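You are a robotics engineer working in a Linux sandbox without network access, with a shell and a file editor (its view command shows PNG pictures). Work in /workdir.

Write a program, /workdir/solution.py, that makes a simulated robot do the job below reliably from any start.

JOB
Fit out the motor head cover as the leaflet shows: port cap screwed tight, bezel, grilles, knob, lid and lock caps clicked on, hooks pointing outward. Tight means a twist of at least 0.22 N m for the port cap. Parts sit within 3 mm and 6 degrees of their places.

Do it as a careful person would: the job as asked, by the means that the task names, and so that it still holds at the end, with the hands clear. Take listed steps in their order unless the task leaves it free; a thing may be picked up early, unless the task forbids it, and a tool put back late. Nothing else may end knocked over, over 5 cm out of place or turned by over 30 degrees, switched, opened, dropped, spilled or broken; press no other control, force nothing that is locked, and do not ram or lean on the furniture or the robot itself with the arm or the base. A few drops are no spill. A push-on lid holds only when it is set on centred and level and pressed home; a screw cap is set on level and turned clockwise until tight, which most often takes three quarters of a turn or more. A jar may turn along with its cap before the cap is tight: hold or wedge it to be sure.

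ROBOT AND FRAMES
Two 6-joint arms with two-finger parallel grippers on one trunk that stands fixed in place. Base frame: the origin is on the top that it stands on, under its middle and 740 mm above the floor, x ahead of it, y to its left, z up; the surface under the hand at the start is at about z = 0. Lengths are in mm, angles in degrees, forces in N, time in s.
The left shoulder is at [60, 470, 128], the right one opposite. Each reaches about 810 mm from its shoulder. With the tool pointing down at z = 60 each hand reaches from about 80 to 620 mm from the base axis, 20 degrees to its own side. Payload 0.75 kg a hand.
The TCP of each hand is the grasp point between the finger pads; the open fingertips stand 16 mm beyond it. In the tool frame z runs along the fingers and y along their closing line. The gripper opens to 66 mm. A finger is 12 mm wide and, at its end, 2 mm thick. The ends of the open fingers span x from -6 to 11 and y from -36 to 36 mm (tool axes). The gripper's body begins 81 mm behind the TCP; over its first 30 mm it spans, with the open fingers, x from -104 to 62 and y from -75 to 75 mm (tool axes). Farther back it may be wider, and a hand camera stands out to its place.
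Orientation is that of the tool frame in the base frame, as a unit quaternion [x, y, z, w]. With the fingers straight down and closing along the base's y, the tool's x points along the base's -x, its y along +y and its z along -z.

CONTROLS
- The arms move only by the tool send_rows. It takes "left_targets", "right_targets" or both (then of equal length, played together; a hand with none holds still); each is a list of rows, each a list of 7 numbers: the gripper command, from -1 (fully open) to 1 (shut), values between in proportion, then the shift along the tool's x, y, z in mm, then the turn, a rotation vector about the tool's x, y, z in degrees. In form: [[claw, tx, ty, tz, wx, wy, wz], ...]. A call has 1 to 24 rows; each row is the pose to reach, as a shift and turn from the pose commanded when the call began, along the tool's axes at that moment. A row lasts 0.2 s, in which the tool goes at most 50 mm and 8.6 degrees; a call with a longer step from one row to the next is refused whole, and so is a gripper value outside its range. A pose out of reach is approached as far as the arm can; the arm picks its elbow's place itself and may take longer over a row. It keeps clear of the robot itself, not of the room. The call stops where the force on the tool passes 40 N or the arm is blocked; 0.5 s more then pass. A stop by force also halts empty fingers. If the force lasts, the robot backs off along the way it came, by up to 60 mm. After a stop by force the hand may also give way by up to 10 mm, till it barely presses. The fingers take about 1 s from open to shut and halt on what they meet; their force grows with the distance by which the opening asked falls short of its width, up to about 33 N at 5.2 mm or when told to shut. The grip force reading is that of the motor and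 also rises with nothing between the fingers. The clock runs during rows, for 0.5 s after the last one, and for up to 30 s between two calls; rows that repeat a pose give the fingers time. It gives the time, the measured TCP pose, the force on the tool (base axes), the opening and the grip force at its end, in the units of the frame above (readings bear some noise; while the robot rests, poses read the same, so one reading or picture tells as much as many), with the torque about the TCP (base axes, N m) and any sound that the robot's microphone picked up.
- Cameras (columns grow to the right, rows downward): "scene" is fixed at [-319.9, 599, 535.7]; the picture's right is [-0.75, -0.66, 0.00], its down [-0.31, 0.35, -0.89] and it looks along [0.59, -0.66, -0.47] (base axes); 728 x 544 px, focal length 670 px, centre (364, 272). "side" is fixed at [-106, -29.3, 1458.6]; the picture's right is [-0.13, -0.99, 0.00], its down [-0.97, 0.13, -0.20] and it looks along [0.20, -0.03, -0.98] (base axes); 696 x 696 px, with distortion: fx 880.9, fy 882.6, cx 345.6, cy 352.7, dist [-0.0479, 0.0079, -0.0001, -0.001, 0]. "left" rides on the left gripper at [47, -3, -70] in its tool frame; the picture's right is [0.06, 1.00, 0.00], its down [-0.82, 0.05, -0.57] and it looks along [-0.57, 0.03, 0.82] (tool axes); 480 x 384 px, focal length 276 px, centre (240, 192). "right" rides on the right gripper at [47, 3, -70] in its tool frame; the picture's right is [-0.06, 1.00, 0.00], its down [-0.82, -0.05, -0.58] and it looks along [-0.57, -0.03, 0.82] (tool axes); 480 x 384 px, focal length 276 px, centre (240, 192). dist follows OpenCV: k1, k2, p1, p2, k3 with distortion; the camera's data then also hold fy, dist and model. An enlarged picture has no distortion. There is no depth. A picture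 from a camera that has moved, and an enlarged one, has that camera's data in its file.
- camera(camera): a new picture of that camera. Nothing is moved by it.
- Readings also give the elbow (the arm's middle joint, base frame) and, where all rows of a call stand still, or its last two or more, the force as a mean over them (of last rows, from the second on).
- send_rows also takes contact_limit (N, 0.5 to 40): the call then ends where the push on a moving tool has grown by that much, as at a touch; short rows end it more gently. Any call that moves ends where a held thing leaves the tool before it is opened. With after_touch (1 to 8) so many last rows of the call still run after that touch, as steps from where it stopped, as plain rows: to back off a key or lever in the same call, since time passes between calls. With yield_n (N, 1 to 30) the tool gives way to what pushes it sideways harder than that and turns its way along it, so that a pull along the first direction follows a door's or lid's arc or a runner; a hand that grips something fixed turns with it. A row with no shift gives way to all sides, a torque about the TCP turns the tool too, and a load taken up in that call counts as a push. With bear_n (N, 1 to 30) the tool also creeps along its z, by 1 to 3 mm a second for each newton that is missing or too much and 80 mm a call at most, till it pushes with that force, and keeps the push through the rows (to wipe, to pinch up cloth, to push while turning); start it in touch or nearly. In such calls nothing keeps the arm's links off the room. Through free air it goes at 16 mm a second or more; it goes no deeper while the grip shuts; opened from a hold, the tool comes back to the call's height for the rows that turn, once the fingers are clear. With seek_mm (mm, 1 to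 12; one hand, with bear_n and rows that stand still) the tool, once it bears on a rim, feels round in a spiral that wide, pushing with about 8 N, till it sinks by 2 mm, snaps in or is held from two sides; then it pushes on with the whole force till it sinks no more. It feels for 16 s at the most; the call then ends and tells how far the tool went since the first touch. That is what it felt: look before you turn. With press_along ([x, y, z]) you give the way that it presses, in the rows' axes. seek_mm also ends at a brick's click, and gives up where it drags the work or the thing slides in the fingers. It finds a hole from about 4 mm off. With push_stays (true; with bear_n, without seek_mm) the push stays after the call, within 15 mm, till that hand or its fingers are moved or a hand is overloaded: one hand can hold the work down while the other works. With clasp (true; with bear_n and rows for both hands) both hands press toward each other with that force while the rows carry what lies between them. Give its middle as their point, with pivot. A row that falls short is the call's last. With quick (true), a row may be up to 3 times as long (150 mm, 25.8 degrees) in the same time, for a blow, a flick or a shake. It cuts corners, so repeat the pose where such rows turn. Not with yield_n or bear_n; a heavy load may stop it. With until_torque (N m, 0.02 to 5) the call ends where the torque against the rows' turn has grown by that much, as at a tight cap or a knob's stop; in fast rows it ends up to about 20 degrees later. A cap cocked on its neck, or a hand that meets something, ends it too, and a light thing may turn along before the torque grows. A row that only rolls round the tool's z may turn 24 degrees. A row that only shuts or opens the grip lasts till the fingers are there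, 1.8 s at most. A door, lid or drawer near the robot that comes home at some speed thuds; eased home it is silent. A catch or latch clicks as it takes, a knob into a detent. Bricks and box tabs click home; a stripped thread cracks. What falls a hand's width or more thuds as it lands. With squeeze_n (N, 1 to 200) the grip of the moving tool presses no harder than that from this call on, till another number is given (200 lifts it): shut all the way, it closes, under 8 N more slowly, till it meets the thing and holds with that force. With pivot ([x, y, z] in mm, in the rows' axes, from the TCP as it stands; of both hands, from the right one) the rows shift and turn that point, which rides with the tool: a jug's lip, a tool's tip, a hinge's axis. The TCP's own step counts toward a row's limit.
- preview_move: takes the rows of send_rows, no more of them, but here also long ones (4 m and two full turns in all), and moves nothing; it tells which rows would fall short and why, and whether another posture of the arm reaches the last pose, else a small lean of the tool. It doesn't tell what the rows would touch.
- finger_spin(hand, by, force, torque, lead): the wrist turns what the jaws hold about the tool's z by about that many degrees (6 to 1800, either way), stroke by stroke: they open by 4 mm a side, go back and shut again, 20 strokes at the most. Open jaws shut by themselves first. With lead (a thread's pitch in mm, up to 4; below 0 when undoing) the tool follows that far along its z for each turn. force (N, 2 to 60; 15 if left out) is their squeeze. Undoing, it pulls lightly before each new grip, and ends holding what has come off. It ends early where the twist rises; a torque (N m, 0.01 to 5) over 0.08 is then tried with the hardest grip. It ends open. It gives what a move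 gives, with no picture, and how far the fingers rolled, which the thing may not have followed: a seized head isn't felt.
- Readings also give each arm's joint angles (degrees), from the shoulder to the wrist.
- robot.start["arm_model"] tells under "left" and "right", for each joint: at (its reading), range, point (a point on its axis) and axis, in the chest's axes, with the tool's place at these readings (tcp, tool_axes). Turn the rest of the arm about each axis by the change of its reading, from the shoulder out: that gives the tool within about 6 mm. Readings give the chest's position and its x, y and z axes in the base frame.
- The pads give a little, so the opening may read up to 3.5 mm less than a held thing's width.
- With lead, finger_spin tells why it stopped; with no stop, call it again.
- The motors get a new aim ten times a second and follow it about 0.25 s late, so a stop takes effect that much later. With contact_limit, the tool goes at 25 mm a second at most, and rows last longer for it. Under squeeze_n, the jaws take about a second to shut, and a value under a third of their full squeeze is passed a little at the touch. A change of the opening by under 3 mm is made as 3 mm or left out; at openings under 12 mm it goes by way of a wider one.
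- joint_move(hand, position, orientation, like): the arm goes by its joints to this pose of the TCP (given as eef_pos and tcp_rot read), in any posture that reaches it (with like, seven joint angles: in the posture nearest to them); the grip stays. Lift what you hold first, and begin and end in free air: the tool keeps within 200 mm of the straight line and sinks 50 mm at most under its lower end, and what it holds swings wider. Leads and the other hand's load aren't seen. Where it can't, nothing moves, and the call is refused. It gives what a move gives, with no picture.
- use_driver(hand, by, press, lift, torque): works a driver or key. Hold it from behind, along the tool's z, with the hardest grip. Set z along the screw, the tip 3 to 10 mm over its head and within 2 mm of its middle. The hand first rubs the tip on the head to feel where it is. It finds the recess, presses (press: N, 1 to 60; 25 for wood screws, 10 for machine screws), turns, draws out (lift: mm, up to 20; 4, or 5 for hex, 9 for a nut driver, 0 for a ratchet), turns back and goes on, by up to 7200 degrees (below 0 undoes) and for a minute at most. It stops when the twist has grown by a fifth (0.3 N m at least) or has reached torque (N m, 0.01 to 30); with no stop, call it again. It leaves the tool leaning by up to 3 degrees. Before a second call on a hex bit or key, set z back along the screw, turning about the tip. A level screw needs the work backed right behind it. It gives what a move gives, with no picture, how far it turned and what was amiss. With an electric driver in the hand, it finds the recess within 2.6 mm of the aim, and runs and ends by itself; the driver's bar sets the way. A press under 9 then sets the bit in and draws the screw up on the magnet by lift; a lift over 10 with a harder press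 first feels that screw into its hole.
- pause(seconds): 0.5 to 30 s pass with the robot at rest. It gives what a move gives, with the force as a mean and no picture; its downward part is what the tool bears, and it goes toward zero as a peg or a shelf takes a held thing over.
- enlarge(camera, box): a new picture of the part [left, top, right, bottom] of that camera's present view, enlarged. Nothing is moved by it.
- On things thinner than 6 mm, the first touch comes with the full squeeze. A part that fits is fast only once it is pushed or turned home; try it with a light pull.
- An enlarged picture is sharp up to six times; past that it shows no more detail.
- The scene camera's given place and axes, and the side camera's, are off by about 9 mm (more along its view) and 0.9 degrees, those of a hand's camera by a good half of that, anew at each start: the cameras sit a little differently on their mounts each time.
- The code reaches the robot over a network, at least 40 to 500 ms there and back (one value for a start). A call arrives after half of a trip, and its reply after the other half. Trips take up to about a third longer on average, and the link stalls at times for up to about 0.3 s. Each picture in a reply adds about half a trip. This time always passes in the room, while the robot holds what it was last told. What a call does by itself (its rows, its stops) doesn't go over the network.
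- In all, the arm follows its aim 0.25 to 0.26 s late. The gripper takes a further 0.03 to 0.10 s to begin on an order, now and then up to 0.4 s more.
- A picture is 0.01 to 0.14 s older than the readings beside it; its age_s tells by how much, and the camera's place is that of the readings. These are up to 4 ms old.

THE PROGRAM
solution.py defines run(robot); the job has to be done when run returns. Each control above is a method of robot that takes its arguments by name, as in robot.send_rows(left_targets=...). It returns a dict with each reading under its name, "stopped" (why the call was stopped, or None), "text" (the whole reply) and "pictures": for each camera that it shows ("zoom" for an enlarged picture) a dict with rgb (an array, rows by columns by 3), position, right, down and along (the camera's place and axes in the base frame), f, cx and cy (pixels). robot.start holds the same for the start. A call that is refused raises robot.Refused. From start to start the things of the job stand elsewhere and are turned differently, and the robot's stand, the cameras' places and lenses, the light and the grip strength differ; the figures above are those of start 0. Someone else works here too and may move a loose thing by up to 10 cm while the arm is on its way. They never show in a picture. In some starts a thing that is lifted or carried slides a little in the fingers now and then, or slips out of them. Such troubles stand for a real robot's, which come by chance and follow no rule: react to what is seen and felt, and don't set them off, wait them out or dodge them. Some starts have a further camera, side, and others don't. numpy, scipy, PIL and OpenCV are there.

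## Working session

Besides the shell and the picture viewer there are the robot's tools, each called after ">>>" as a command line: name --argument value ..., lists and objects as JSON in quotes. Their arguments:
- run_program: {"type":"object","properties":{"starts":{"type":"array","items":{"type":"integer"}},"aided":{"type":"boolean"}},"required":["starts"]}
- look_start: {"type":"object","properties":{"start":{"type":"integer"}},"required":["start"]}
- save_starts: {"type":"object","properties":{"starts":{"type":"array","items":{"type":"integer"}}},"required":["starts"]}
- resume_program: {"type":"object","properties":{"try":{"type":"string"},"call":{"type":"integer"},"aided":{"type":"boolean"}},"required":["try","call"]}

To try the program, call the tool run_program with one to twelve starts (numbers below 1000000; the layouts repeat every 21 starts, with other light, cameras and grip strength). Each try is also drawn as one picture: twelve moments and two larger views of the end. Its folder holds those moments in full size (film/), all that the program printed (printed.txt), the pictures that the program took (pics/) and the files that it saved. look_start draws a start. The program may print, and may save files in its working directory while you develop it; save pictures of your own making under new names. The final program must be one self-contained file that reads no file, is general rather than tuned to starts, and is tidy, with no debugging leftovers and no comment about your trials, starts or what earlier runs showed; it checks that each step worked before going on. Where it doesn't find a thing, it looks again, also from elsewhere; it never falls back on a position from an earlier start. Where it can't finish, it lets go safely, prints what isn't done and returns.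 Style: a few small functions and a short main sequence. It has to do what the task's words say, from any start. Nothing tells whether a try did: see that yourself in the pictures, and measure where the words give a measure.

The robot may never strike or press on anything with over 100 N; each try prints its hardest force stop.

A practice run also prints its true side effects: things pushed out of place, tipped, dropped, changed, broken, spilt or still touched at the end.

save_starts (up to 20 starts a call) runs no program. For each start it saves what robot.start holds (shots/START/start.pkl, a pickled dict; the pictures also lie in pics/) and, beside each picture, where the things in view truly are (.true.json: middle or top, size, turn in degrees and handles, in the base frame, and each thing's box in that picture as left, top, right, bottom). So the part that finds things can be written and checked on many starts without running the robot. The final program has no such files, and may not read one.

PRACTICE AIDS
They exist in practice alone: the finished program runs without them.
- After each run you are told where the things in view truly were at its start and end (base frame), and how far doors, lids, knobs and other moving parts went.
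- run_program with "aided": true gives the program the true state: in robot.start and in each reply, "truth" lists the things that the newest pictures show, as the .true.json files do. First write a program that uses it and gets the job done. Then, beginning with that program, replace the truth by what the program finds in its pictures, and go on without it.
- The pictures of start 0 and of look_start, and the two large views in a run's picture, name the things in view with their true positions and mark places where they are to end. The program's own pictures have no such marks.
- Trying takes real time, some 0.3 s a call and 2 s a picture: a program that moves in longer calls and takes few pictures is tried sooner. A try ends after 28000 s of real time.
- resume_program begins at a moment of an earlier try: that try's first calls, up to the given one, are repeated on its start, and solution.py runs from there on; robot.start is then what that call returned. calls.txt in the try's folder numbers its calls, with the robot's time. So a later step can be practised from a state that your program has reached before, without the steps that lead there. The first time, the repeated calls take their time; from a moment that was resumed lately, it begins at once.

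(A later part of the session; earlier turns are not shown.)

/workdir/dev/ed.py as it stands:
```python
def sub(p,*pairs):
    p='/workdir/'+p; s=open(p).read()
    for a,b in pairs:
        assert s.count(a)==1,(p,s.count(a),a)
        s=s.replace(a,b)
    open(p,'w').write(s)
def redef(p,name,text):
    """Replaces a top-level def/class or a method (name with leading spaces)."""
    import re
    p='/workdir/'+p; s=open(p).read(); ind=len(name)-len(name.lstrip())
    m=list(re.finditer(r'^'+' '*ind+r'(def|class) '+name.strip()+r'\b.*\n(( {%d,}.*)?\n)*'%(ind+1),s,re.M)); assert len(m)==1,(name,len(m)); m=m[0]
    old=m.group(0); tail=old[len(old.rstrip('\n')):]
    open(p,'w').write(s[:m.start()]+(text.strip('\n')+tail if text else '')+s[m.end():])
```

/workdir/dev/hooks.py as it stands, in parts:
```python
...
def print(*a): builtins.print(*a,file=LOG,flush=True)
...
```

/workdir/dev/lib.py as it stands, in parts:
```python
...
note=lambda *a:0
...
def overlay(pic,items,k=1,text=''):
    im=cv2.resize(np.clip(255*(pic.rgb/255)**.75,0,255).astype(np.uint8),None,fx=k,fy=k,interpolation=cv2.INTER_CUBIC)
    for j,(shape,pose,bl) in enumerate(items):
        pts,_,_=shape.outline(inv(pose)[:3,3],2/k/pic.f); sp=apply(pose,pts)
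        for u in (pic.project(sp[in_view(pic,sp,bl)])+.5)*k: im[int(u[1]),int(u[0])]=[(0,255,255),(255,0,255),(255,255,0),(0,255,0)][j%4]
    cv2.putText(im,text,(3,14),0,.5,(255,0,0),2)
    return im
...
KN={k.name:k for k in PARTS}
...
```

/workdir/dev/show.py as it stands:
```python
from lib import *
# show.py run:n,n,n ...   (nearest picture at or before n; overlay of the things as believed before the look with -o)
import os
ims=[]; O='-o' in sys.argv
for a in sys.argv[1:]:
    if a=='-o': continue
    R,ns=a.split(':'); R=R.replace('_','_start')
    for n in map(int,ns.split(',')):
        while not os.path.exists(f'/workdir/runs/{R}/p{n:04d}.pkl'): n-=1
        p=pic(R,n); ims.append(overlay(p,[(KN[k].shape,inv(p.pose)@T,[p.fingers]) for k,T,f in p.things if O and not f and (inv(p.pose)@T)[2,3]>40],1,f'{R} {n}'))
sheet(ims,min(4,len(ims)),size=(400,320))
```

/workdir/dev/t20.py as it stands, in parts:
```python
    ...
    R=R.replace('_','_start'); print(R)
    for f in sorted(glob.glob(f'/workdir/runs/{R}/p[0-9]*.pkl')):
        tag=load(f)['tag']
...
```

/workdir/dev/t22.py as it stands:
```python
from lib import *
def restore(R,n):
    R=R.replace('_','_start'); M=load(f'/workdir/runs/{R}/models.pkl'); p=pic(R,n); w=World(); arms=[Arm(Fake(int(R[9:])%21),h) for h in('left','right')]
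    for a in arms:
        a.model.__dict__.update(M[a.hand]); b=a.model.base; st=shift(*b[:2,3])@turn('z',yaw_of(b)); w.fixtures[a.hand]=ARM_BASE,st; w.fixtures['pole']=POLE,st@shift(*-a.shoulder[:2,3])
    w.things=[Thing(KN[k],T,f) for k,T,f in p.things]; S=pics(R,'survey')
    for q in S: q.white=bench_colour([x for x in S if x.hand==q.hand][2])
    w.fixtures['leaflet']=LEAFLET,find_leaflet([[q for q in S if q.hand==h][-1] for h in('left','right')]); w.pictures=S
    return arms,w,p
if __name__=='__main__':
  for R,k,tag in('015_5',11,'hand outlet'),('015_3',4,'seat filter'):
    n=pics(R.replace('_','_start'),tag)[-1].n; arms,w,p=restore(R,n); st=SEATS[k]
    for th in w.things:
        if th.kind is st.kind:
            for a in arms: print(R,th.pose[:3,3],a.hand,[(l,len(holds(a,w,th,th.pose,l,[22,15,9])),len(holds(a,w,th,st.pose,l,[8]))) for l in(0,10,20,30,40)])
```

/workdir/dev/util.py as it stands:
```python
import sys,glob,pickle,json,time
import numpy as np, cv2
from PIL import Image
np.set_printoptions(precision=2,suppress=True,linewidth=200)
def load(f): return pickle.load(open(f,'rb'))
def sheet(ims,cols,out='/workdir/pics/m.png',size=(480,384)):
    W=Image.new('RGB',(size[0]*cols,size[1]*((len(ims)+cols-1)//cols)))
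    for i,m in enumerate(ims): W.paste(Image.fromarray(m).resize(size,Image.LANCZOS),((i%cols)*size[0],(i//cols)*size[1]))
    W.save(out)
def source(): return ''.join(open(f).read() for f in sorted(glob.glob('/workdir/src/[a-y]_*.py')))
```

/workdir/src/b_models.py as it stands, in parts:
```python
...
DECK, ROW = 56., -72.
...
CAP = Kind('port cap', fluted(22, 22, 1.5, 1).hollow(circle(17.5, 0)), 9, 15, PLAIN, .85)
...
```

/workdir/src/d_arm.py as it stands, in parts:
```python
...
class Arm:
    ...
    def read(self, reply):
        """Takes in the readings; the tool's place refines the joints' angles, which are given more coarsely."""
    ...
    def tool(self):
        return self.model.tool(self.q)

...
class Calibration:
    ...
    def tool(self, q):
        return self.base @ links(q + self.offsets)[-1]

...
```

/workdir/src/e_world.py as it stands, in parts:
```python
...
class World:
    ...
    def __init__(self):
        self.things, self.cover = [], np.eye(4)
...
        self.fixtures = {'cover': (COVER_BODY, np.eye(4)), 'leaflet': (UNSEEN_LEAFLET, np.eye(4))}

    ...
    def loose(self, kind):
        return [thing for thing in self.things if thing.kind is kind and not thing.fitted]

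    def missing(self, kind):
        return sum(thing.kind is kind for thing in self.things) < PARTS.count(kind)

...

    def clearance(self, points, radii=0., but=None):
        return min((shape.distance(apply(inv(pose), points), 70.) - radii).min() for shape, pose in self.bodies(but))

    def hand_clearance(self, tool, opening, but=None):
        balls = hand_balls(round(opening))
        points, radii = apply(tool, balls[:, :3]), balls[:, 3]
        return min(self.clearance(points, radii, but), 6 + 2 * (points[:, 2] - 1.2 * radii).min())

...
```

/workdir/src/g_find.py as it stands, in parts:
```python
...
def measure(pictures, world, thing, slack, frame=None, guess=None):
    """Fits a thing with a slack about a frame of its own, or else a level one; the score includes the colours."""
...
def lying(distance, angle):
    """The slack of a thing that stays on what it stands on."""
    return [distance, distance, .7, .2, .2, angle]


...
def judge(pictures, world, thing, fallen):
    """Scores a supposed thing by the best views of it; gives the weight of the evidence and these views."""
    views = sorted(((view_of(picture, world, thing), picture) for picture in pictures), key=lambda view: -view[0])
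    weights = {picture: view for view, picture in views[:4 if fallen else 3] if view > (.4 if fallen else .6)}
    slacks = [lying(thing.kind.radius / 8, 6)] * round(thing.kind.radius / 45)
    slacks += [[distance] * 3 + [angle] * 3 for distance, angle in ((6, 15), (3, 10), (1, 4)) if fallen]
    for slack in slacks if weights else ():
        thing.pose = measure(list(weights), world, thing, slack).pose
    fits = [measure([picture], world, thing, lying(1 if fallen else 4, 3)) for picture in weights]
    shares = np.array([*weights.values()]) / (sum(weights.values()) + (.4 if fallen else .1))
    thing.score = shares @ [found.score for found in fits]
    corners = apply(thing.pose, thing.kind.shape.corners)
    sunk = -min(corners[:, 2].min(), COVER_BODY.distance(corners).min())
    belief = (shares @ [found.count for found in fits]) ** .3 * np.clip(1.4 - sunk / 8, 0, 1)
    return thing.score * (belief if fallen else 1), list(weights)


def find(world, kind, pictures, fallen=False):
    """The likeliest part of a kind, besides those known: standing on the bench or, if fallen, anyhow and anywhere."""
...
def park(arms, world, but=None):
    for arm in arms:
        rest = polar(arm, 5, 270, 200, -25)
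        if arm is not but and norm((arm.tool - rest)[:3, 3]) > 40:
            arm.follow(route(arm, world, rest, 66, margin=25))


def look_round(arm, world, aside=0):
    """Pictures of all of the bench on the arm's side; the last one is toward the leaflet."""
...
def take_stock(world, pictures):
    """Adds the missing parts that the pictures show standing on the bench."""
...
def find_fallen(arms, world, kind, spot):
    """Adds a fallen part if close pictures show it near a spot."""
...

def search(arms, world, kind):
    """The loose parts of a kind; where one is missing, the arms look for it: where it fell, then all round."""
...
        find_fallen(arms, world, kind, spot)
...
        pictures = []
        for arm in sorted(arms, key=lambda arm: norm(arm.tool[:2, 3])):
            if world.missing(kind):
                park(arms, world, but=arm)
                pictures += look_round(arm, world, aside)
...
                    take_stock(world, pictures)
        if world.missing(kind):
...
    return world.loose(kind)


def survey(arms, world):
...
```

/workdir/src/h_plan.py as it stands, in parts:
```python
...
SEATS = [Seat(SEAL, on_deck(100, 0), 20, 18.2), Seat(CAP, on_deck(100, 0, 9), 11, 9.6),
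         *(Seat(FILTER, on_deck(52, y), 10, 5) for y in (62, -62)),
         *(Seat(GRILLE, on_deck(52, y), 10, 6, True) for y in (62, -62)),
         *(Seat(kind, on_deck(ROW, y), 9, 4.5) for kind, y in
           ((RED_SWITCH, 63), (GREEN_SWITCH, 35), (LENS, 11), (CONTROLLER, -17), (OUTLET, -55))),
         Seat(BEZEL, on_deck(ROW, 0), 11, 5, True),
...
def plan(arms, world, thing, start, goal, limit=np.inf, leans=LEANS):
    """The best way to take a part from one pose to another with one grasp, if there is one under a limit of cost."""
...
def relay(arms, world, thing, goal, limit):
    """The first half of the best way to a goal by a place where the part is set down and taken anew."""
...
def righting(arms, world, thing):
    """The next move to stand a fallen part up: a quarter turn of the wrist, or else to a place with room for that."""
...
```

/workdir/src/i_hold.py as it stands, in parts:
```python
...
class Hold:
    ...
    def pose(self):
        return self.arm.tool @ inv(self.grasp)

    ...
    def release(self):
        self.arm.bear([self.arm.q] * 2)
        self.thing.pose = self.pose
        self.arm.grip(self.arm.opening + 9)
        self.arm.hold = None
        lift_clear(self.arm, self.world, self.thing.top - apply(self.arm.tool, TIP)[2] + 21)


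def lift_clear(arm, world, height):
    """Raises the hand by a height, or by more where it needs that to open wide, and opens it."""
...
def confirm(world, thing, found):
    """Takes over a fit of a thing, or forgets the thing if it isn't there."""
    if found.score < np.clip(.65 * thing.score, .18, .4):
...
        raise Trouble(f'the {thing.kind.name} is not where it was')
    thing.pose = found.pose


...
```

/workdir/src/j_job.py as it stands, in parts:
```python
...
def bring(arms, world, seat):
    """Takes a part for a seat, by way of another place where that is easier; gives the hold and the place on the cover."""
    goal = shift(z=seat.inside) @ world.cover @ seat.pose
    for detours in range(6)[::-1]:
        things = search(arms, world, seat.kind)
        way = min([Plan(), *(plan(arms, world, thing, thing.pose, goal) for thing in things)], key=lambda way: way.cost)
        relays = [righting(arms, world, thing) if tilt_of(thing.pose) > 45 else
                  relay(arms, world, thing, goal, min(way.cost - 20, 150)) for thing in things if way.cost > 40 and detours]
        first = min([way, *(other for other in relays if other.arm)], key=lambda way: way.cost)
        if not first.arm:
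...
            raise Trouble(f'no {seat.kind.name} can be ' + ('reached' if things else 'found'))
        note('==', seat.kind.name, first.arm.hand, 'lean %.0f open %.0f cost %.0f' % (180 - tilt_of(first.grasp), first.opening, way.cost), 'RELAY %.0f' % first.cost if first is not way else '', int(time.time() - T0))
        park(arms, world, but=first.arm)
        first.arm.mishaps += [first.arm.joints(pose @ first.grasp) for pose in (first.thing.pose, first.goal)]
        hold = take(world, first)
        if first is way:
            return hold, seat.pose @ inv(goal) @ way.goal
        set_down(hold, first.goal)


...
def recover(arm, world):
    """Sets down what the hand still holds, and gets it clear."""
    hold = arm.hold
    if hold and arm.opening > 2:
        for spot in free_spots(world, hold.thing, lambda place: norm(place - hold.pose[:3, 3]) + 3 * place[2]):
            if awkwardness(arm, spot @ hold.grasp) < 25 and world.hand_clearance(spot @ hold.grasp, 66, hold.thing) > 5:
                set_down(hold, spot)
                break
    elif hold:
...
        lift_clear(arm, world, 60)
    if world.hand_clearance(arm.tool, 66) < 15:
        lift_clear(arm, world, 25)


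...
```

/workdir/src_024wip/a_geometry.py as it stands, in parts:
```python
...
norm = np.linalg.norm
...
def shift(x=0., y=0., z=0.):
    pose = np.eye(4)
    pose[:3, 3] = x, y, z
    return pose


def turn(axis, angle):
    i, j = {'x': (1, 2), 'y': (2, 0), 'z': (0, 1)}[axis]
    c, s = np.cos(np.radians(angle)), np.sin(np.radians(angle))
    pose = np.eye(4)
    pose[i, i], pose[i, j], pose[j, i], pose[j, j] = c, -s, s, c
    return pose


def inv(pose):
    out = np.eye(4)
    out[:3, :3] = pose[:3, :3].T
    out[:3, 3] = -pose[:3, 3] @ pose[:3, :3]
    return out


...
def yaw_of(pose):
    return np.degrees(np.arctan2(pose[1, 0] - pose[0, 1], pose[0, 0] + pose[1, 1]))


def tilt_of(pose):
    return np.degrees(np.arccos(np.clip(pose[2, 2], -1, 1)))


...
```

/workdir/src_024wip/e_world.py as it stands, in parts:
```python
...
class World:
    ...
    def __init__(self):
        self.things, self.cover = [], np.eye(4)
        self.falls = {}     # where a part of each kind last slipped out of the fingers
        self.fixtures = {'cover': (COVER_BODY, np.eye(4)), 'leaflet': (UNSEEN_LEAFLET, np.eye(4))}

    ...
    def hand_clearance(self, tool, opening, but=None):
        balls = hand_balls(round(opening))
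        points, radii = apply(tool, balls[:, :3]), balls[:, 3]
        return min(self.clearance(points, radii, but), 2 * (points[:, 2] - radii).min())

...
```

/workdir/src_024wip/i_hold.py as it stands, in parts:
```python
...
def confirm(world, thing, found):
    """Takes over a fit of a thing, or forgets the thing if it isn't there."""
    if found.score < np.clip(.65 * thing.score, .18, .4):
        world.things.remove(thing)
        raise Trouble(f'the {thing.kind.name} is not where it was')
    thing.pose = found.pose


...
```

```bash
cd /workdir/dev && cat t26.py dr.py t25.py; python3 dr.py 025 fail 2>&1 | cut -c1-220 | head -50
```

```text
from t22 import *
R='023_start42'; n=int([f for f in sorted(glob.glob(f'/workdir/runs/{R}/p0*.pkl')) if load(f)['tag']!='survey'][0][-8:-4])
arms,w,p=restore('023_42',n); P=[q for h in('left','right') for q in [x for x in w.pictures if x.hand==h][-10:]]
take_stock(w,P); print(w.things[-1].pose[:3,3])
if sys.argv[1]=='find':
  for th in list(w.things):
    V=sorted(P,key=lambda p:-view_of(p,w,th))[:4]; w.things.remove(th); t0=time.time(); f=find(w,th.kind,V,True); w.things.append(th)
    print(th.kind.name,'%.2f'%f.score,(f.middle-th.middle).round(),'tilt %.0f'%tilt_of(f.pose),'%.0fs'%(time.time()-t0),flush=True)
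else:
  rs=np.random.default_rng(0)
  for th in list(w.things):
    T=th.pose; k=th.kind; side=[('x',180),('x',90),('y',90)][rs.integers(3)] if k is not HANDLE else ('y',90)
    th.pose=shift(*T[:2,3])@turn('z',rs.uniform(0,360))@k.resting(turn(*side)); o=[]; t0=time.time()
    for _ in range(5):
        if tilt_of(th.pose)<45: break
        way=righting(arms,w,th)
        if not way.arm: o.append('NONE'); break
        o.append('%s %.0f>%.0f c%.0f (%d,%d) t%.0f q %s'%(way.arm.hand[0],180-tilt_of(th.pose@way.grasp),180-tilt_of(way.goal@way.grasp),way.cost,*way.goal[:2,3],tilt_of(way.goal),way.arm.joints(way.goal@way.grasp)[3:].astype(int))); th.pose=way.goal
    th.pose=T; print(k.name,side,*o,'%.0fs'%(time.time()-t0),sep=' | ',flush=True)
import sys,re,glob
# one line per injected drop
ok=n=0
for f in sorted(glob.glob(f'/workdir/runs/{sys.argv[1]}*/log.txt'.replace('_','_start'))):
    for b,res,name,dropped in re.findall(r'(?s)(.*?)RESULT (\w+) ([a-z ]+) (True|False)',open(f).read()):
        if dropped=='False' and res=='ok': continue
        o=[]; n+=dropped=='True'; ok+=res=='ok'
        for l in b.split('\n'):
            v=[[float(x) for x in a.split()] for a in re.findall(r'\[([-\d. e+]+)\]',l)]
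            if l.startswith('DROP'): o.append('D(%d,%d,%d)'%tuple(v[0]))
            elif ' fallen ' in l: o.append('%d:%s(%d,%d,%d)t%d'%(v[0][0],re.search(r'0(\.\d\d)',l).group(1),*v[1],__import__('math').degrees(__import__('math').acos(max(-1,min(1,v[2][2]))))))
            elif l.startswith('TROUBLE') and 'dropped' not in l: o.append('!'+' '.join(l.split()[-2:])[:14])
            elif l.startswith('==') and o: o.append('R'+l.split('lean ')[1].split()[0] if 'RELAY' in l else 'P')
        if len(sys.argv)<3 or res==sys.argv[2]: print(f.split('/')[3][9:],name[:7],res.upper(),*o[:int(sys.argv[3]) if len(sys.argv)>3 else 9])
print(ok,'of',n)
from t22 import *
# survey regression: found poses against the poses measured just before each first grasp
for a in sys.argv[1:]:
    R=a.replace('_','_start'); F=[(f,load(f)) for f in sorted(glob.glob(f'/workdir/runs/{R}/p0*.pkl'))]; F=[(f,d) for f,d in F if d['tag']!='survey']
    arms,w,p=restore(a,int(F[0][0][-8:-4])); old=list(w.things); w.things=[]; t0=time.time(); take_stock(w,w.pictures[:0]+[q for h in('left','right') for q in [x for x in w.pictures if x.hand==h][-10:]])
    TR=[(KN[k],T) for i,(f,d) in enumerate(F) if d['tag'].startswith('pick') and F[i+1][1]['tag'].startswith(('hand','down')) for k,T,_ in d['things'] if 'pick '+k==d['tag'] and norm((T-d['pose'])[:3,3])<115]
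    out=[]
    for k,T in TR:
        e=[min(norm((t.pose-T)[:2,3]) for t in ths if t.kind is k) for ths in(old,w.things)]
        if max(e)>4 and e[0]<30: out.append('%s %.0f>%.0f'%(k.name,*e))
    print(a,len(w.things),' '.join('%s%.0f'%(t.kind.name[:2],100*t.score) for t in w.things if t.score<.42 or t.kind in(HANDLE,BEZEL)),out,'%.0fs'%(time.time()-t0),flush=True)
0 seal FAIL D(151,-195,84) 115:.63(145,-240,4)t180 124:.62(145,-240,4)t180 !be reached
0 knob FAIL D(-53,12,102) 538:.47(-2,117,62)t84 549:.52(0,117,59)t90 !be reached
0 lid FAIL D(-73,-48,104) 571:.00(-191,-7,5)t171 621:.00(0,0,7)t0 671:.00(0,0,7)t0 !be found
0 handle FAIL D(82,101,110) 695:.44(74,156,20)t108 706:.36(74,156,20)t108 R95 !the handle R110 !has moved R80 !the handle
0 hook FAIL !fell short R110 !fell short R110 !fell short R110 !fell short R110 !fell short
1 seal FAIL D(93,-31,92) 116:.68(79,-80,66)t163 125:.72(79,-80,66)t161 R142 R52 !it was 155:.06(-100,-22,60)t155 205:.73(-187,-15,4)t180 !be reached
1 port ca FAIL D(159,-259,68) 227:.40(155,-359,8)t180 236:.43(155,-358,9)t180 R142 !it was 249:.36(155,-359,8)t180 258:.44(155,-358,9)t180 R142 !it was
1 green s FAIL !it was P D(-25,148,108) 506:.12(42,178,9)t91 557:.25(42,178,9)t90 608:.25(42,178,9)t91 !be found
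1 hook FAIL D(122,-288,36) 1207:.50(151,-305,10)t90 R52 !the hook R90 R52 !the hook R52 !the hook
10 green s FAIL D(-70,105,113) 473:.22(-76,289,9)t92 482:.20(-76,289,9)t90 531:.24(81,-172,0)t88 581:.24(81,-169,2)t108 !be found
10 handle FAIL D(144,337,104) 994:.43(98,342,11)t90 1003:.43(98,343,11)t90 R52 !measured one P !it was 1036:.44(54,361,11)t90 1045:.42(54,360,11)t90
2 seal FAIL D(102,0,88) 116:.66(44,2,60)t180 125:.68(44,2,60)t180 !be reached
2 grille FAIL D(53,-74,93) 308:.52(96,-177,11)t0 317:.57(95,-177,10)t0 !be reached
2 green s FAIL D(-202,176,106) 362:.38(-211,191,7)t180 R142 !fell short R142 R115 !fell short R110 !fell short
2 bezel FAIL D(6,95,119) 490:.35(122,146,17)t137 499:.25(74,175,5)t161 508:.42(57,160,34)t28 P !not seated P !it was 572:.17(63,133,92)t117
2 handle FAIL D(-2,1,92) 766:.33(42,11,91)t88 775:.27(58,11,71)t16 825:.30(42,13,91)t88 R90 R52 !fell short !fell short !fell short
3 filter FAIL !be reached
3 grille FAIL !be reached
3 red swi FAIL D(-86,114,77) 433:.14(-82,186,13)t90 484:.16(-82,186,13)t90 535:.17(-82,186,13)t90 !be found
3 lens FAIL !it was P !the fingers P !it was P !has moved P !has moved
4 port ca FAIL D(-30,-92,91) 174:.39(61,-227,9)t180 183:.51(60,-226,10)t180 R142 !it was 198:.40(62,-228,9)t180 207:.47(60,-226,9)t180 R142 !it was
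4 green s FAIL D(-161,189,118) 553:.24(-183,256,13)t90 562:.19(-184,256,13)t91 !fell short !fell short !fell short !fell short !fell short
4 lens FAIL !fell short !fell short !fell short !fell short !fell short !fell short
4 lock ca FAIL !fell short R0 !fell short R0 !fell short R0 P !fell short P
4 lock ca FAIL !fell short P !fell short P !fell short P !it was !fell short !fell short
4 hook FAIL !fell short R5 !fell short R5 !fell short R5 !fell short R5 !fell short
6 seal FAIL D(117,-179,90) 117:.73(62,-184,4)t180 126:.73(62,-184,4)t180 !be reached
6 bezel FAIL !it was P D(-74,-1,92) 721:.38(-60,0,79)t141 R180 !measured one R180 !it was 742:.50(-45,0,80)t90
7 seal FAIL D(31,-331,74) 118:.68(-25,-380,2)t180 127:.70(-25,-380,3)t180 !be reached
7 outlet FAIL !the fingers R0 !it was P D(-212,219,111) 538:.34(-234,301,13)t180 547:.39(-234,301,14)t180 R142 !fell short
7 hook FAIL !be reached
8 grille FAIL D(31,-258,106) 306:.56(-47,-302,10)t0 315:.51(-46,-302,10)t0 P !it was 326:.44(-37,60,82)t168 337:.39(-23,265,25)t84 346:.26(108,346,24)t80 395:.55(-118,-311,-2)t96
8 hook FAIL D(106,-185,27) 1042:.47(142,-162,10)t90 1051:.46(142,-162,10)t89 R90 R52 !the hook R52 !the hook R105
9 port ca FAIL D(99,3,91) 151:.44(184,-102,9)t180 160:.46(184,-102,10)t180 R142 !it was 175:.44(184,-102,9)t180 184:.52(184,-102,10)t180 R142 !it was
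9 grille FAIL D(59,-112,96) 434:.26(53,-240,13)t58 443:.36(82,-257,11)t180 !be reached
9 red swi FAIL D(-80,68,79) 466:.38(-175,175,6)t171 477:.21(-175,171,9)t90 528:.21(-175,171,9)t90 579:.21(-175,171,9)t90 !be found
9 green s FAIL D(-84,49,79) 601:.31(-283,195,14)t83 612:.20(-281,193,13)t90 662:.03(-240,-658,9)t32 713:.22(-89,-966,11)t135 718:.21(-58,-1007,14)t81 718:.00(0,0,13)t0 !be found
9 bezel FAIL D(-62,6,105) 912:.56(-1,56,67)t0 921:.57(-1,56,67)t0 !be reached
9 handle FAIL D(-81,124,95) 1024:.43(62,119,29)t180 1033:.29(129,204,11)t90 1042:.42(129,204,10)t90 !be reached
56 of 86
```

```bash
cd /workdir/dev && export PYTHONPATH=.:$PYTHONPATH && cat > /tmp/e1.py <<'EOF'
from ed import *
sub('src/g_find.py',
("    note(LAST.__setitem__(slice(None), [(w, f.score, f.count) for w, f in zip(weights.values(), fits)])) if 'LAST' in globals() else 0\n",""),
(" * np.clip(1.4 - sunk / 8, 0, 1) * (1 + .1 * (tilt_of(thing.pose) < 45))"," * np.clip(1.4 - sunk / 8, 0, 1)"))
redef('src/g_find.py','search','''
def search(arms, world, kind):
    """The loose parts of a kind; where one is missing, the arms look for it: where it fell, then all round."""
    spot = world.falls.pop(kind, None)
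    if spot is not None:
        find_fallen(arms, world, kind, spot)
    for aside in (0, 8):
        pictures = []
        for arm in sorted(arms, key=lambda arm: norm(arm.tool[:2, 3])):
            if world.missing(kind):
                park(arms, world, but=arm)
                pictures += look_round(arm, world, aside)
                if spot is None or aside:
                    take_stock(world, pictures)
        if world.missing(kind):
            guess = find(world, kind, pictures, True)
            if guess.score > .15:
                find_fallen(arms, world, kind, guess.middle)
    return world.loose(kind)
''')
sub('src/e_world.py',
("        self.falls = {}     # where a part of each kind last slipped out of the fingers\n",
 "        self.missed, self.falls = set(), {}     # the kinds that have gone missing, and where one may have fallen\n"),
("    def clearance(self, points",
'''    def forget(self, thing):
        """A standing thing that is missed for the first time has likely been moved; any other may have fallen."""
        self.things.remove(thing)
        x, y, _ = thing.middle
        if thing.kind in self.missed or thing.pose[2, 3] > 5:
            self.falls[thing.kind] = np.array([x, y, 12 + DECK * (np.hypot(x, y) < 140)])
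        self.missed.add(thing.kind)

    def clearance(self, points'''),
("2 * (points[:, 2] - radii).min())","6 + 2 * (points[:, 2] - 1.2 * radii).min())"))
sub('src/i_hold.py',("        world.things.remove(thing)\n","        world.forget(thing)\n"))
sub('src/j_job.py',("            world.things.remove(thing)\n","            world.forget(thing)\n"),
("""        arm.hold = None
        world.things.remove(hold.thing)
        x, y = hold.pose[:2, 3]
        world.falls[hold.thing.kind] = np.array([x, y, 12 + DECK * (np.hypot(x, y) < 140)])
""","""        arm.hold, hold.thing.pose = None, hold.pose
        world.forget(hold.thing)
"""),
("""        if not first.arm:
            raise""","""        if not first.arm:
            for thing in things:
                thing.pose = thing.pose @ turn('z', seat.kind.period)
            raise"""))
EOF
python3 /tmp/e1.py; cat t22.py t24.py; grep -n "TROUBLE\|RESULT fail" ../runs/025_start3/log.txt | head; grep -n "TROUBLE\|RESULT fail" ../runs/025_start7/log.txt | tail -5
```

```text
from lib import *
def restore(R,n):
    R=R.replace('_','_start'); M=load(f'/workdir/runs/{R}/models.pkl'); p=pic(R,n); w=World(); arms=[Arm(Fake(int(R[9:])%21),h) for h in('left','right')]
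    for a in arms:
        a.model.__dict__.update(M[a.hand]); b=a.model.base; st=shift(*b[:2,3])@turn('z',yaw_of(b)); w.fixtures[a.hand]=ARM_BASE,st; w.fixtures['pole']=POLE,st@shift(*-a.shoulder[:2,3])
    w.things=[Thing(KN[k],T,f) for k,T,f in p.things]; S=pics(R,'survey')
    for q in S: q.white=bench_colour([x for x in S if x.hand==q.hand][2])
    w.fixtures['leaflet']=LEAFLET,find_leaflet([[q for q in S if q.hand==h][-1] for h in('left','right')]); w.pictures=S
    return arms,w,p
if __name__=='__main__':
  for R,k,tag in('015_5',11,'hand outlet'),('015_3',4,'seat filter'):
    n=pics(R.replace('_','_start'),tag)[-1].n; arms,w,p=restore(R,n); st=SEATS[k]
    for th in w.things:
        if th.kind is st.kind:
            for a in arms: print(R,th.pose[:3,3],a.hand,[(l,len(holds(a,w,th,th.pose,l,[22,15,9])),len(holds(a,w,th,st.pose,l,[8]))) for l in(0,10,20,30,40)])
from t22 import *
# planner dry run on the true layouts with nominal arms
def layout(s):
    T=truth(s); return T
def dry(arms,w):
    for t in w.things:
        if t.kind.period==180 and abs(yaw_of(t.pose))>90: t.pose=t.pose@turn('z',180)
    out=[]
    for st in SEATS:
        goal=shift(z=st.inside)@st.pose; o=st.kind.name[:3]+':'
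        if not w.loose(st.kind): w.things.append(Thing(st.kind,st.pose,True)); continue
        for rep in range(2):
            ths=w.loose(st.kind); way=min([Plan(),*(plan(arms,w,t,t.pose,goal) for t in ths)],key=lambda x:x.cost)
            rel=[relay(arms,w,t,goal,min(way.cost-20,150)) for t in ths if way.cost>40 and not rep]; f=min([way,*(r for r in rel if r.arm)],key=lambda x:x.cost)
            if not f.arm: o+='NONE'; ths[0].fitted=True; ths[0].pose=st.pose; break
            o+='%s%.0f/%.0f'%(f.arm.hand[0].upper(),180-tilt_of(f.grasp),f.cost); f.thing.pose=f.goal
            if f is way: f.thing.fitted=True; f.thing.pose=st.pose; break
            o+='>'
        if abs(yaw_of(inv(st.pose)@f.goal))>90 and not st.kind.round: o+='F'
        if f.cost>22 or '>' in o or 'F' in o: out.append(o)
    return out
if __name__=='__main__':
  for a in sys.argv[1:]:
    t0=time.time()
    if '_' in a:
        n=int(sorted(f for f in glob.glob(f'/workdir/runs/{a.replace("_","_start")}/p0[01]*.pkl') if load(f)['tag']!='survey')[0][-8:-4]); arms,w,p=restore(a,n)
    else: arms,w=setup(int(a))
    print(a,*dry(arms,w),'%.0fs'%(time.time()-t0),flush=True)
67:TROUBLE dropped
142:TROUBLE dropped
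173:TROUBLE no filter can be reached
174:RESULT fail filter False
184:TROUBLE dropped
217:TROUBLE no grille can be reached
218:RESULT fail grille False
227:TROUBLE dropped
231:TROUBLE no red switch can be found
232:RESULT fail red switch True
312:RESULT fail outlet True
321:TROUBLE dropped
441:TROUBLE dropped
507:TROUBLE no hook can be reached
508:RESULT fail hook False
```

```bash
cd /workdir/dev && export PYTHONPATH=.:$PYTHONPATH && grep -c "def forget" ../src/e_world.py; cat lib.py | head -40; cat > t29.py <<'EOF'
from t22 import *
import re
# the moments of 'can be reached' in a run, planned anew
for f in sorted(glob.glob(f'/workdir/runs/{sys.argv[1]}_start*/log.txt')):
    R=f.split('/')[3]; L=open(f).read(); N=sorted(int(x[-8:-4]) for x in glob.glob(f'/workdir/runs/{R}/p[0-9]*.pkl'))
    for m in re.finditer(r'TROUBLE no ([a-z ]+) can be reached',L):
        if m.group(1)=='seal': continue
        n=int(re.findall(r'^ +\[(\d+)\]',L[:m.start()],re.M)[-1]); n=min([x for x in N if x>n] or [n]); k=KN[m.group(1)]
        arms,w,p=restore(R.replace('start',''),n); o=[]; t0=time.time()
        st=[s for s in SEATS if s.kind is k and all(norm((t.pose-s.pose)[:3,3])>6 for t in w.things if t.kind is k)][0]; goal=shift(z=st.inside)@st.pose
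        for t in w.loose(k):
            o.append('(%d,%d,%d) y%.0f t%.0f'%(*t.middle,yaw_of(t.pose),tilt_of(t.pose)))
            for _ in range(2):
                o.append('%.0f/%.0f'%(plan(arms,w,t,t.pose,goal).cost,(righting(arms,w,t) if tilt_of(t.pose)>45 else relay(arms,w,t,goal,150)).cost)); t.pose=t.pose@turn('z',k.period)
        print(R[9:],n,k.name,*o,'%.0fs'%(time.time()-t0),flush=True)
EOF
timeout 500 python3 t29.py 025
```

```text
1
from util import *
note=lambda *a:0
exec(source())
np.set_printoptions(precision=2,suppress=True,linewidth=200)
def overlay(pic,items,k=1,text=''):
    im=cv2.resize(np.clip(255*(pic.rgb/255)**.75,0,255).astype(np.uint8),None,fx=k,fy=k,interpolation=cv2.INTER_CUBIC)
    for j,(shape,pose,bl) in enumerate(items):
        pts,_,_=shape.outline(inv(pose)[:3,3],2/k/pic.f); sp=apply(pose,pts)
        for u in (pic.project(sp[in_view(pic,sp,bl)])+.5)*k: im[int(u[1]),int(u[0])]=[(0,255,255),(255,0,255),(255,255,0),(0,255,0)][j%4]
    cv2.putText(im,text,(3,14),0,.5,(255,0,0),2)
    return im
class Fake:
    def __init__(s,n): s.start=load(f'/workdir/shots/{n}/start.pkl')
    def camera(s,camera): return dict(pictures={camera:s.pic})
def truth(n):
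    T={}
    for c in('side','scene','left','right'):
        for t in json.load(open(f'/workdir/shots/{n}/pics/000_{c}.true.json'))['things']: T[t['name'],tuple(t['centre'])]=t
    return list(T.values())
def pic(run,n):
    d=load(n if isinstance(n,str) else f'/workdir/runs/{run}/p{n:04d}.pkl'); D=dict(d['data']); D['rgb']=cv2.imdecode(D['rgb'],1); p=Picture(D); p.raw=D['rgb']
    p.__dict__.update({k:v for k,v in d.items() if k!='data'}); p.fingers=(fingers(p.opening),inv(p.mount),1.); p.n=int(n[-8:-4]) if isinstance(n,str) else n; p.run=run; p.pose=shift(z=1.*(run<'015'))@p.pose; return p
def pics(run,tag=None):
    return [pic(run,f) for f in sorted(glob.glob(f'/workdir/runs/{run}/p0*.pkl')+glob.glob(f'/workdir/runs/{run}/p1*.pkl')) if tag is None or load(f)['tag']==tag]
NAMES={'red rocker switch':RED_SWITCH,'green rocker switch':GREEN_SWITCH,'pilot lens':LENS,'speed controller':CONTROLLER,'tool outlet':OUTLET,'port seal':SEAL,'cover handle':HANDLE,'exhaust filter':FILTER,'cord hook':HOOK,'switch bezel':BEZEL,'speed knob':KNOB,'outlet lid':LID,'port cap':CAP,'exhaust grille':GRILLE}
STARTS11=(0,3,6,7,10,12,13,14,16,18)
def baseframe(l,r):
    d=l[:2,3]-r[:2,3]; return shift(*(l[:2,3]+r[:2,3])/2)@turn('z',np.degrees(np.arctan2(d[1],d[0]))-90)@shift(-60)
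def truthpose(t):
    T=shift(*t['centre'][:2],0)@turn('z',t['yaw']+90); return T@shift(0,9.5,0) if 'hook' in t['name'] else T
def scene(R):
    P=pics(R); M=load(f'/workdir/runs/{R}/models.pkl'); w=World()
    for h in('left','right'):
        p=[p for p in P if p.hand==h][2]; lum=p.rgb.mean(2); white=np.median(p.rgb[(lum>=np.percentile(lum,50))&(lum<=np.percentile(lum,85))],0)
        for p in P:
            if p.hand==h: p.white=white
        b=M[h]['base']; st=shift(*b[:2,3])@turn('z',yaw_of(b)); w.fixtures[h]=ARM_BASE,st; w.fixtures['pole']=POLE,st@shift(-60,470 if h=='right' else -470)
    return P,M,w,baseframe(M['left']['base'],M['right']['base'])
KN={k.name:k for k in PARTS}
def setup(s,R=None):
0 551 knob (0,117,59) y160 t90 inf/inf inf/inf 9s
2 321 grille (95,-177,10) y-77 t0 inf/150 inf/150 44s
3 342 filter (-77,-165,13) y21 t171 inf/inf inf/inf 7s
3 414 grille (-47,-212,10) y-33 t0 inf/150 inf/150 41s
6 746 bezel (-45,0,80) y2 t90 inf/inf inf/inf 1s
7 979 hook (-224,-43,7) y-9 t90 inf/18 inf/18 0s
8 399 grille (-118,-311,-2) y-163 t96 inf/inf inf/inf 1s
8 1167 hook (60,-224,11) y-149 t90 inf/28 inf/28 0s
9 446 grille (82,-257,11) y4 t180 inf/inf inf/inf 3s
9 925 bezel (-1,56,67) y2 t1 inf/150 inf/150 43s
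9 1045 handle (129,204,10) y-139 t90 inf/inf inf/32 1s
```

```bash
cd /workdir/dev && export PYTHONPATH=.:$PYTHONPATH && sed -n '140,173p' ../runs/025_start3/log.txt | grep -v "stir\|fits\|poise" | cut -c1-130; python3 show.py -o 025_2:315,317 025_9:441,443,919,921
```

```text
  [279] send_rows {'heard': 'thud'}
DROP filter 9 18 [ -11.6  -111.08   98.67]
TROUBLE dropped
   [291] fallen filter 0.45 [ -87.36 -166.9    -1.91] [ 0.05 -0.12 -0.99]
   [300] fallen filter 0.57 [ -77.2  -165.51   13.9 ] [-0.04 -0.15 -0.99]
== filter right lean 0 open 61 cost 66 RELAY 5 678
   [302] track 0.68/0.46 [ 0.1  -0.62 -0.94  0.05 -0.04  0.06] z -1.1
   [304] near 0.53 [ 0.07 -0.02  0.09 -0.09 -0.1   0.08] z -1.0
    down [1.29 0.47 1.84] [-0.14  0.45  0.2 ]
    down [0.06 0.41 0.21] [ 0.25  0.27 -0.03]
    opening 37.9 39.2
   [309] held [-0.47 -0.41  0.12 -0.08  0.21 -0.05]
   [311] held [-0.04 -0.03  0.01  0.01  0.03  0.02]
== filter left lean 0 open 61 cost 4  707
   [320] track 0.58/0.46 [-0.02  0.43 -1.22  0.04 -0.02  0.39] z -1.2
   [322] near 0.55 [ 0.39  0.2   0.26  0.12 -0.07 -0.07] z -1.0
    down [ 1.   -1.16  1.03] [ 0.39  0.99 -0.08]
    opening 37.9 39.2
   [326] held [0.04 0.73 0.03 0.07 0.17 0.21]
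   [328] held [-0.06  0.01  0.01  0.02  0.    0.06]
   [329] cover 0.45 n=362 [-0.42 -0.01 -0.04] [-0.18  0.91 -0.05]
    press 3 [-0.07  0.16 -0.53] [-0.1, 1.3, 6.4]
    press 3 [-0.07  0.16 -0.53] [-1.7, 0.9, 6.3]
   [339] SEAT filter False [-0.03  0.58  0.07  0.28 -0.26  0.1 ]
RESULT ok filter True
TROUBLE no filter can be reached
```

View /workdir/pics/m.png

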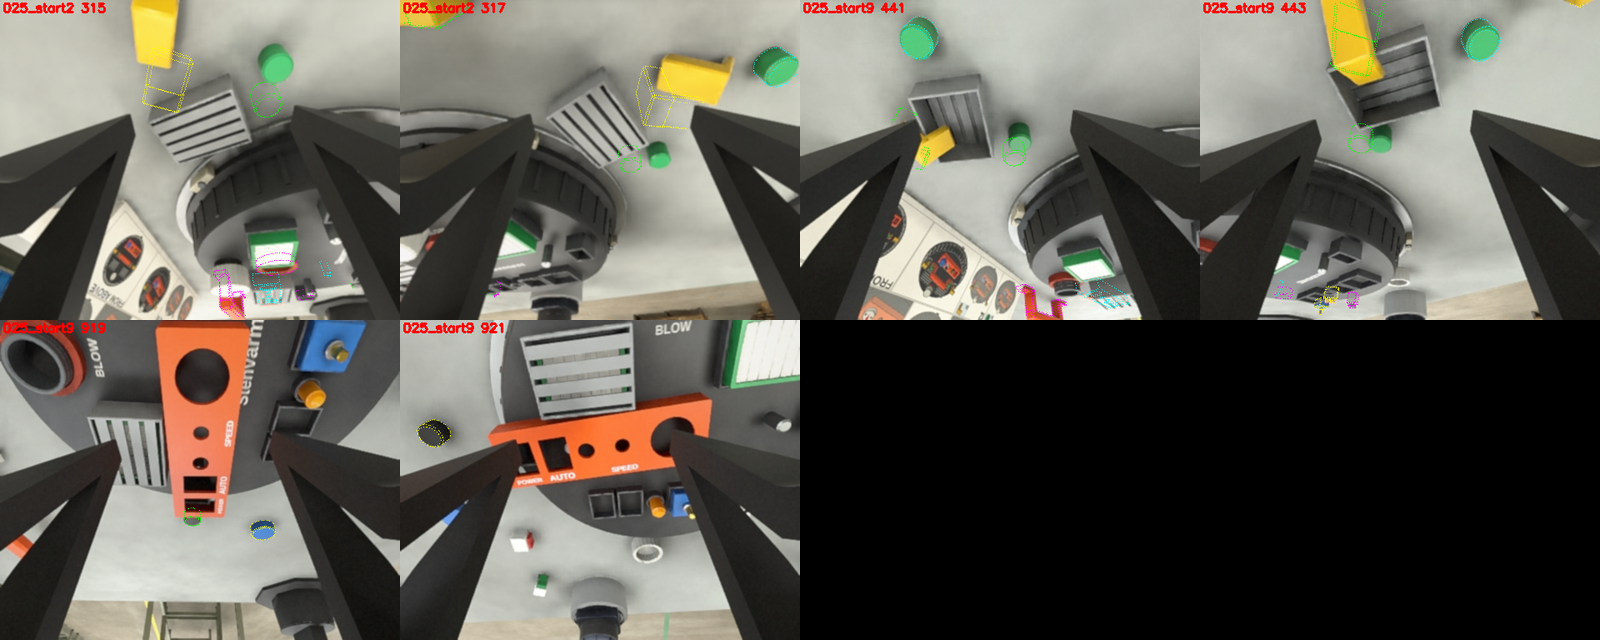

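```bash
cd /workdir/dev && for s in 1 4 9; do grep -A3 "== port cap.*RELAY" ../runs/025_start$s/log.txt | grep "track\|near" | cut -c1-100 | head -4; done; grep -h -B1 "is not where it was" ../runs/025_start*/log.txt | grep "track\|near" | awk '{print $2,$3}' | tr '\n' ' '; echo; grep -h "TROUBLE" ../runs/025_start*/log.txt | sed 's/[0-9.]\+/N/g' | cut -c1-110 | sort | uniq -c | sort -rn | head -30
```

```text
   [239] track 0.47/0.43 [-0.51 -0.79  1.7  -0.17 -0.06 -5.27] z 19.2
   [241] near 0.15 [-0.31 -0.    0.16 -0.08 -0.03 -1.86] z 19.0
   [260] track 0.66/0.44 [-0.3   0.58  1.65 -0.04  0.01 -1.68] z 19.1
   [262] near 0.16 [0.11 0.02 0.35 0.   0.   0.52] z 18.7
   [155] track 0.46/0.47 [-0.36 -0.21  0.18 -0.   -0.01 -7.27] z -0.3
   [157] near 0.49 [ 0.02  0.33  0.1  -0.05  0.16 -0.14] z -0.2
   [186] track 0.49/0.51 [-0.22 -0.28  1.52 -0.06  0.01 -3.2 ] z 19.5
   [188] near 0.14 [ 0.4  -0.62  0.19  0.   -0.02 -0.83] z 19.4
   [163] track 0.63/0.46 [ 0.36 -0.47  1.66 -0.04 -0.1  -5.22] z 19.8
   [165] near 0.15 [-0.01 -0.73  0.53  0.02 -0.02 -1.39] z 19.3
   [187] track 0.56/0.52 [-0.21 -0.55  1.36  0.11  0.02 -7.95] z 20.0
   [189] near 0.17 [-0.08 -0.62  0.27 -0.01 -0.01 -0.52] z 19.7
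track 0.23/0.43 track 0.18/0.72 near 0.15 near 0.16 near 0.20 near 0.13 near 0.22 track 0.00/0.40 track 0.14/0.66 track 0.24/0.44 track 0.20/0.50 track 0.13/0.43 track 0.18/0.42 track 0.20/0.57 track 0.01/0.00 track 0.23/0.40 near 0.20 track 0.23/0.48 near 0.15 near 0.15 near 0.14 near 0.20 near 0.18 near 0.17 near 0.17 track 0.00/0.62 track 0.00/0.65 near 0.02 track 0.18/0.38 track 0.00/0.33 track 0.03/0.39 track 0.23/0.51 near 0.15 near 0.17 near 0.15 near 0.19 near 0.16 track 0.28/0.47 track 0.17/0.38 near 0.20 
     87 TROUBLE dropped
     78 TROUBLE a move fell short
     15 TROUBLE the port cap is not where it was
      7 TROUBLE the fingers do not get down to the hook
      6 TROUBLE the hook is not where it was
      5 TROUBLE no seal can be reached
      4 TROUBLE no grille can be reached
      3 TROUBLE the lens is not where it was
      3 TROUBLE the lens has moved
      3 TROUBLE the handle has moved
      3 TROUBLE the fingers do not get down to the handle
      3 TROUBLE the bezel is not where it was
      3 TROUBLE stopped in row N (left hand): the force on the tool passed its limit at N N (the readings are from aft
      3 TROUBLE no green switch can be found
      2 TROUBLE the outlet is not where it was
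      2 TROUBLE the outlet does not sit in the fingers
      2 TROUBLE the lock cap has moved
      2 TROUBLE the lid is not where it was
      2 TROUBLE the handle is not where it was
      2 TROUBLE the filter is not where it was
      2 TROUBLE the controller is not where it was
      2 TROUBLE no red switch can be found
      2 TROUBLE no hook can be reached
      2 TROUBLE no bezel can be reached
      1 TROUBLE the seal is not where it was
      1 TROUBLE the lock cap is not where it was
      1 TROUBLE the lens does not sit in the fingers
      1 TROUBLE the hook has moved
      1 TROUBLE the grille is not where it was
      1 TROUBLE the green switch is not where it was
```

```bash
cd /workdir/dev && export PYTHONPATH=.:$PYTHONPATH && cat > /tmp/c1.py <<'EOF'
from t22 import *
ims=[]
for R,n in(('025_1',241),('025_4',188),('025_9',165)):
    arms,w,p=restore(R,n); p.white=w.pictures[-1].white; t=w.loose(CAP)[0]; T=t.pose.copy()
    o=[]
    for z in(19,20.5,22):
        G=T.copy(); ray=(T[:3,3]-p.pose[:3,3]); G[:3,3]+=ray*(z-T[2,3])/ray[2]
        f=max((measure([p],w,t,lying(1.5,2),guess=G@turn('z',a)) for a in(0,5,10)),key=lambda f:f.score); o.append(f)
    print(R,[(round(f.score,2),round(f.pose[2,3],1)) for f in o],[x['centre'] for x in p.truth if 'port cap' in x['name']] if p.truth else '')
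    ims.append(overlay(p,[(CAP.shape,inv(p.pose)@o[-1].pose,[])],1.2))
cv2.imwrite('/workdir/pics/m.png',np.hstack([cv2.resize(i,(640,512)) for i in ims])[...,::-1])
EOF
python3 /tmp/c1.py
```

```text
025_1 [(np.float64(0.39), np.float64(20.1)), (np.float64(0.4), np.float64(20.9)), (np.float64(0.4), np.float64(21.7))] [[496.0, -409.0, 11.0]]
025_4 [(np.float64(0.5), np.float64(20.3)), (np.float64(0.5), np.float64(21.1)), (np.float64(0.49), np.float64(21.9))] [[401.0, -177.0, 11.0]]
025_9 [(np.float64(0.5), np.float64(20.1)), (np.float64(0.49), np.float64(21.0)), (np.float64(0.49), np.float64(21.9))] [[524.0, -202.0, 11.0]]
```

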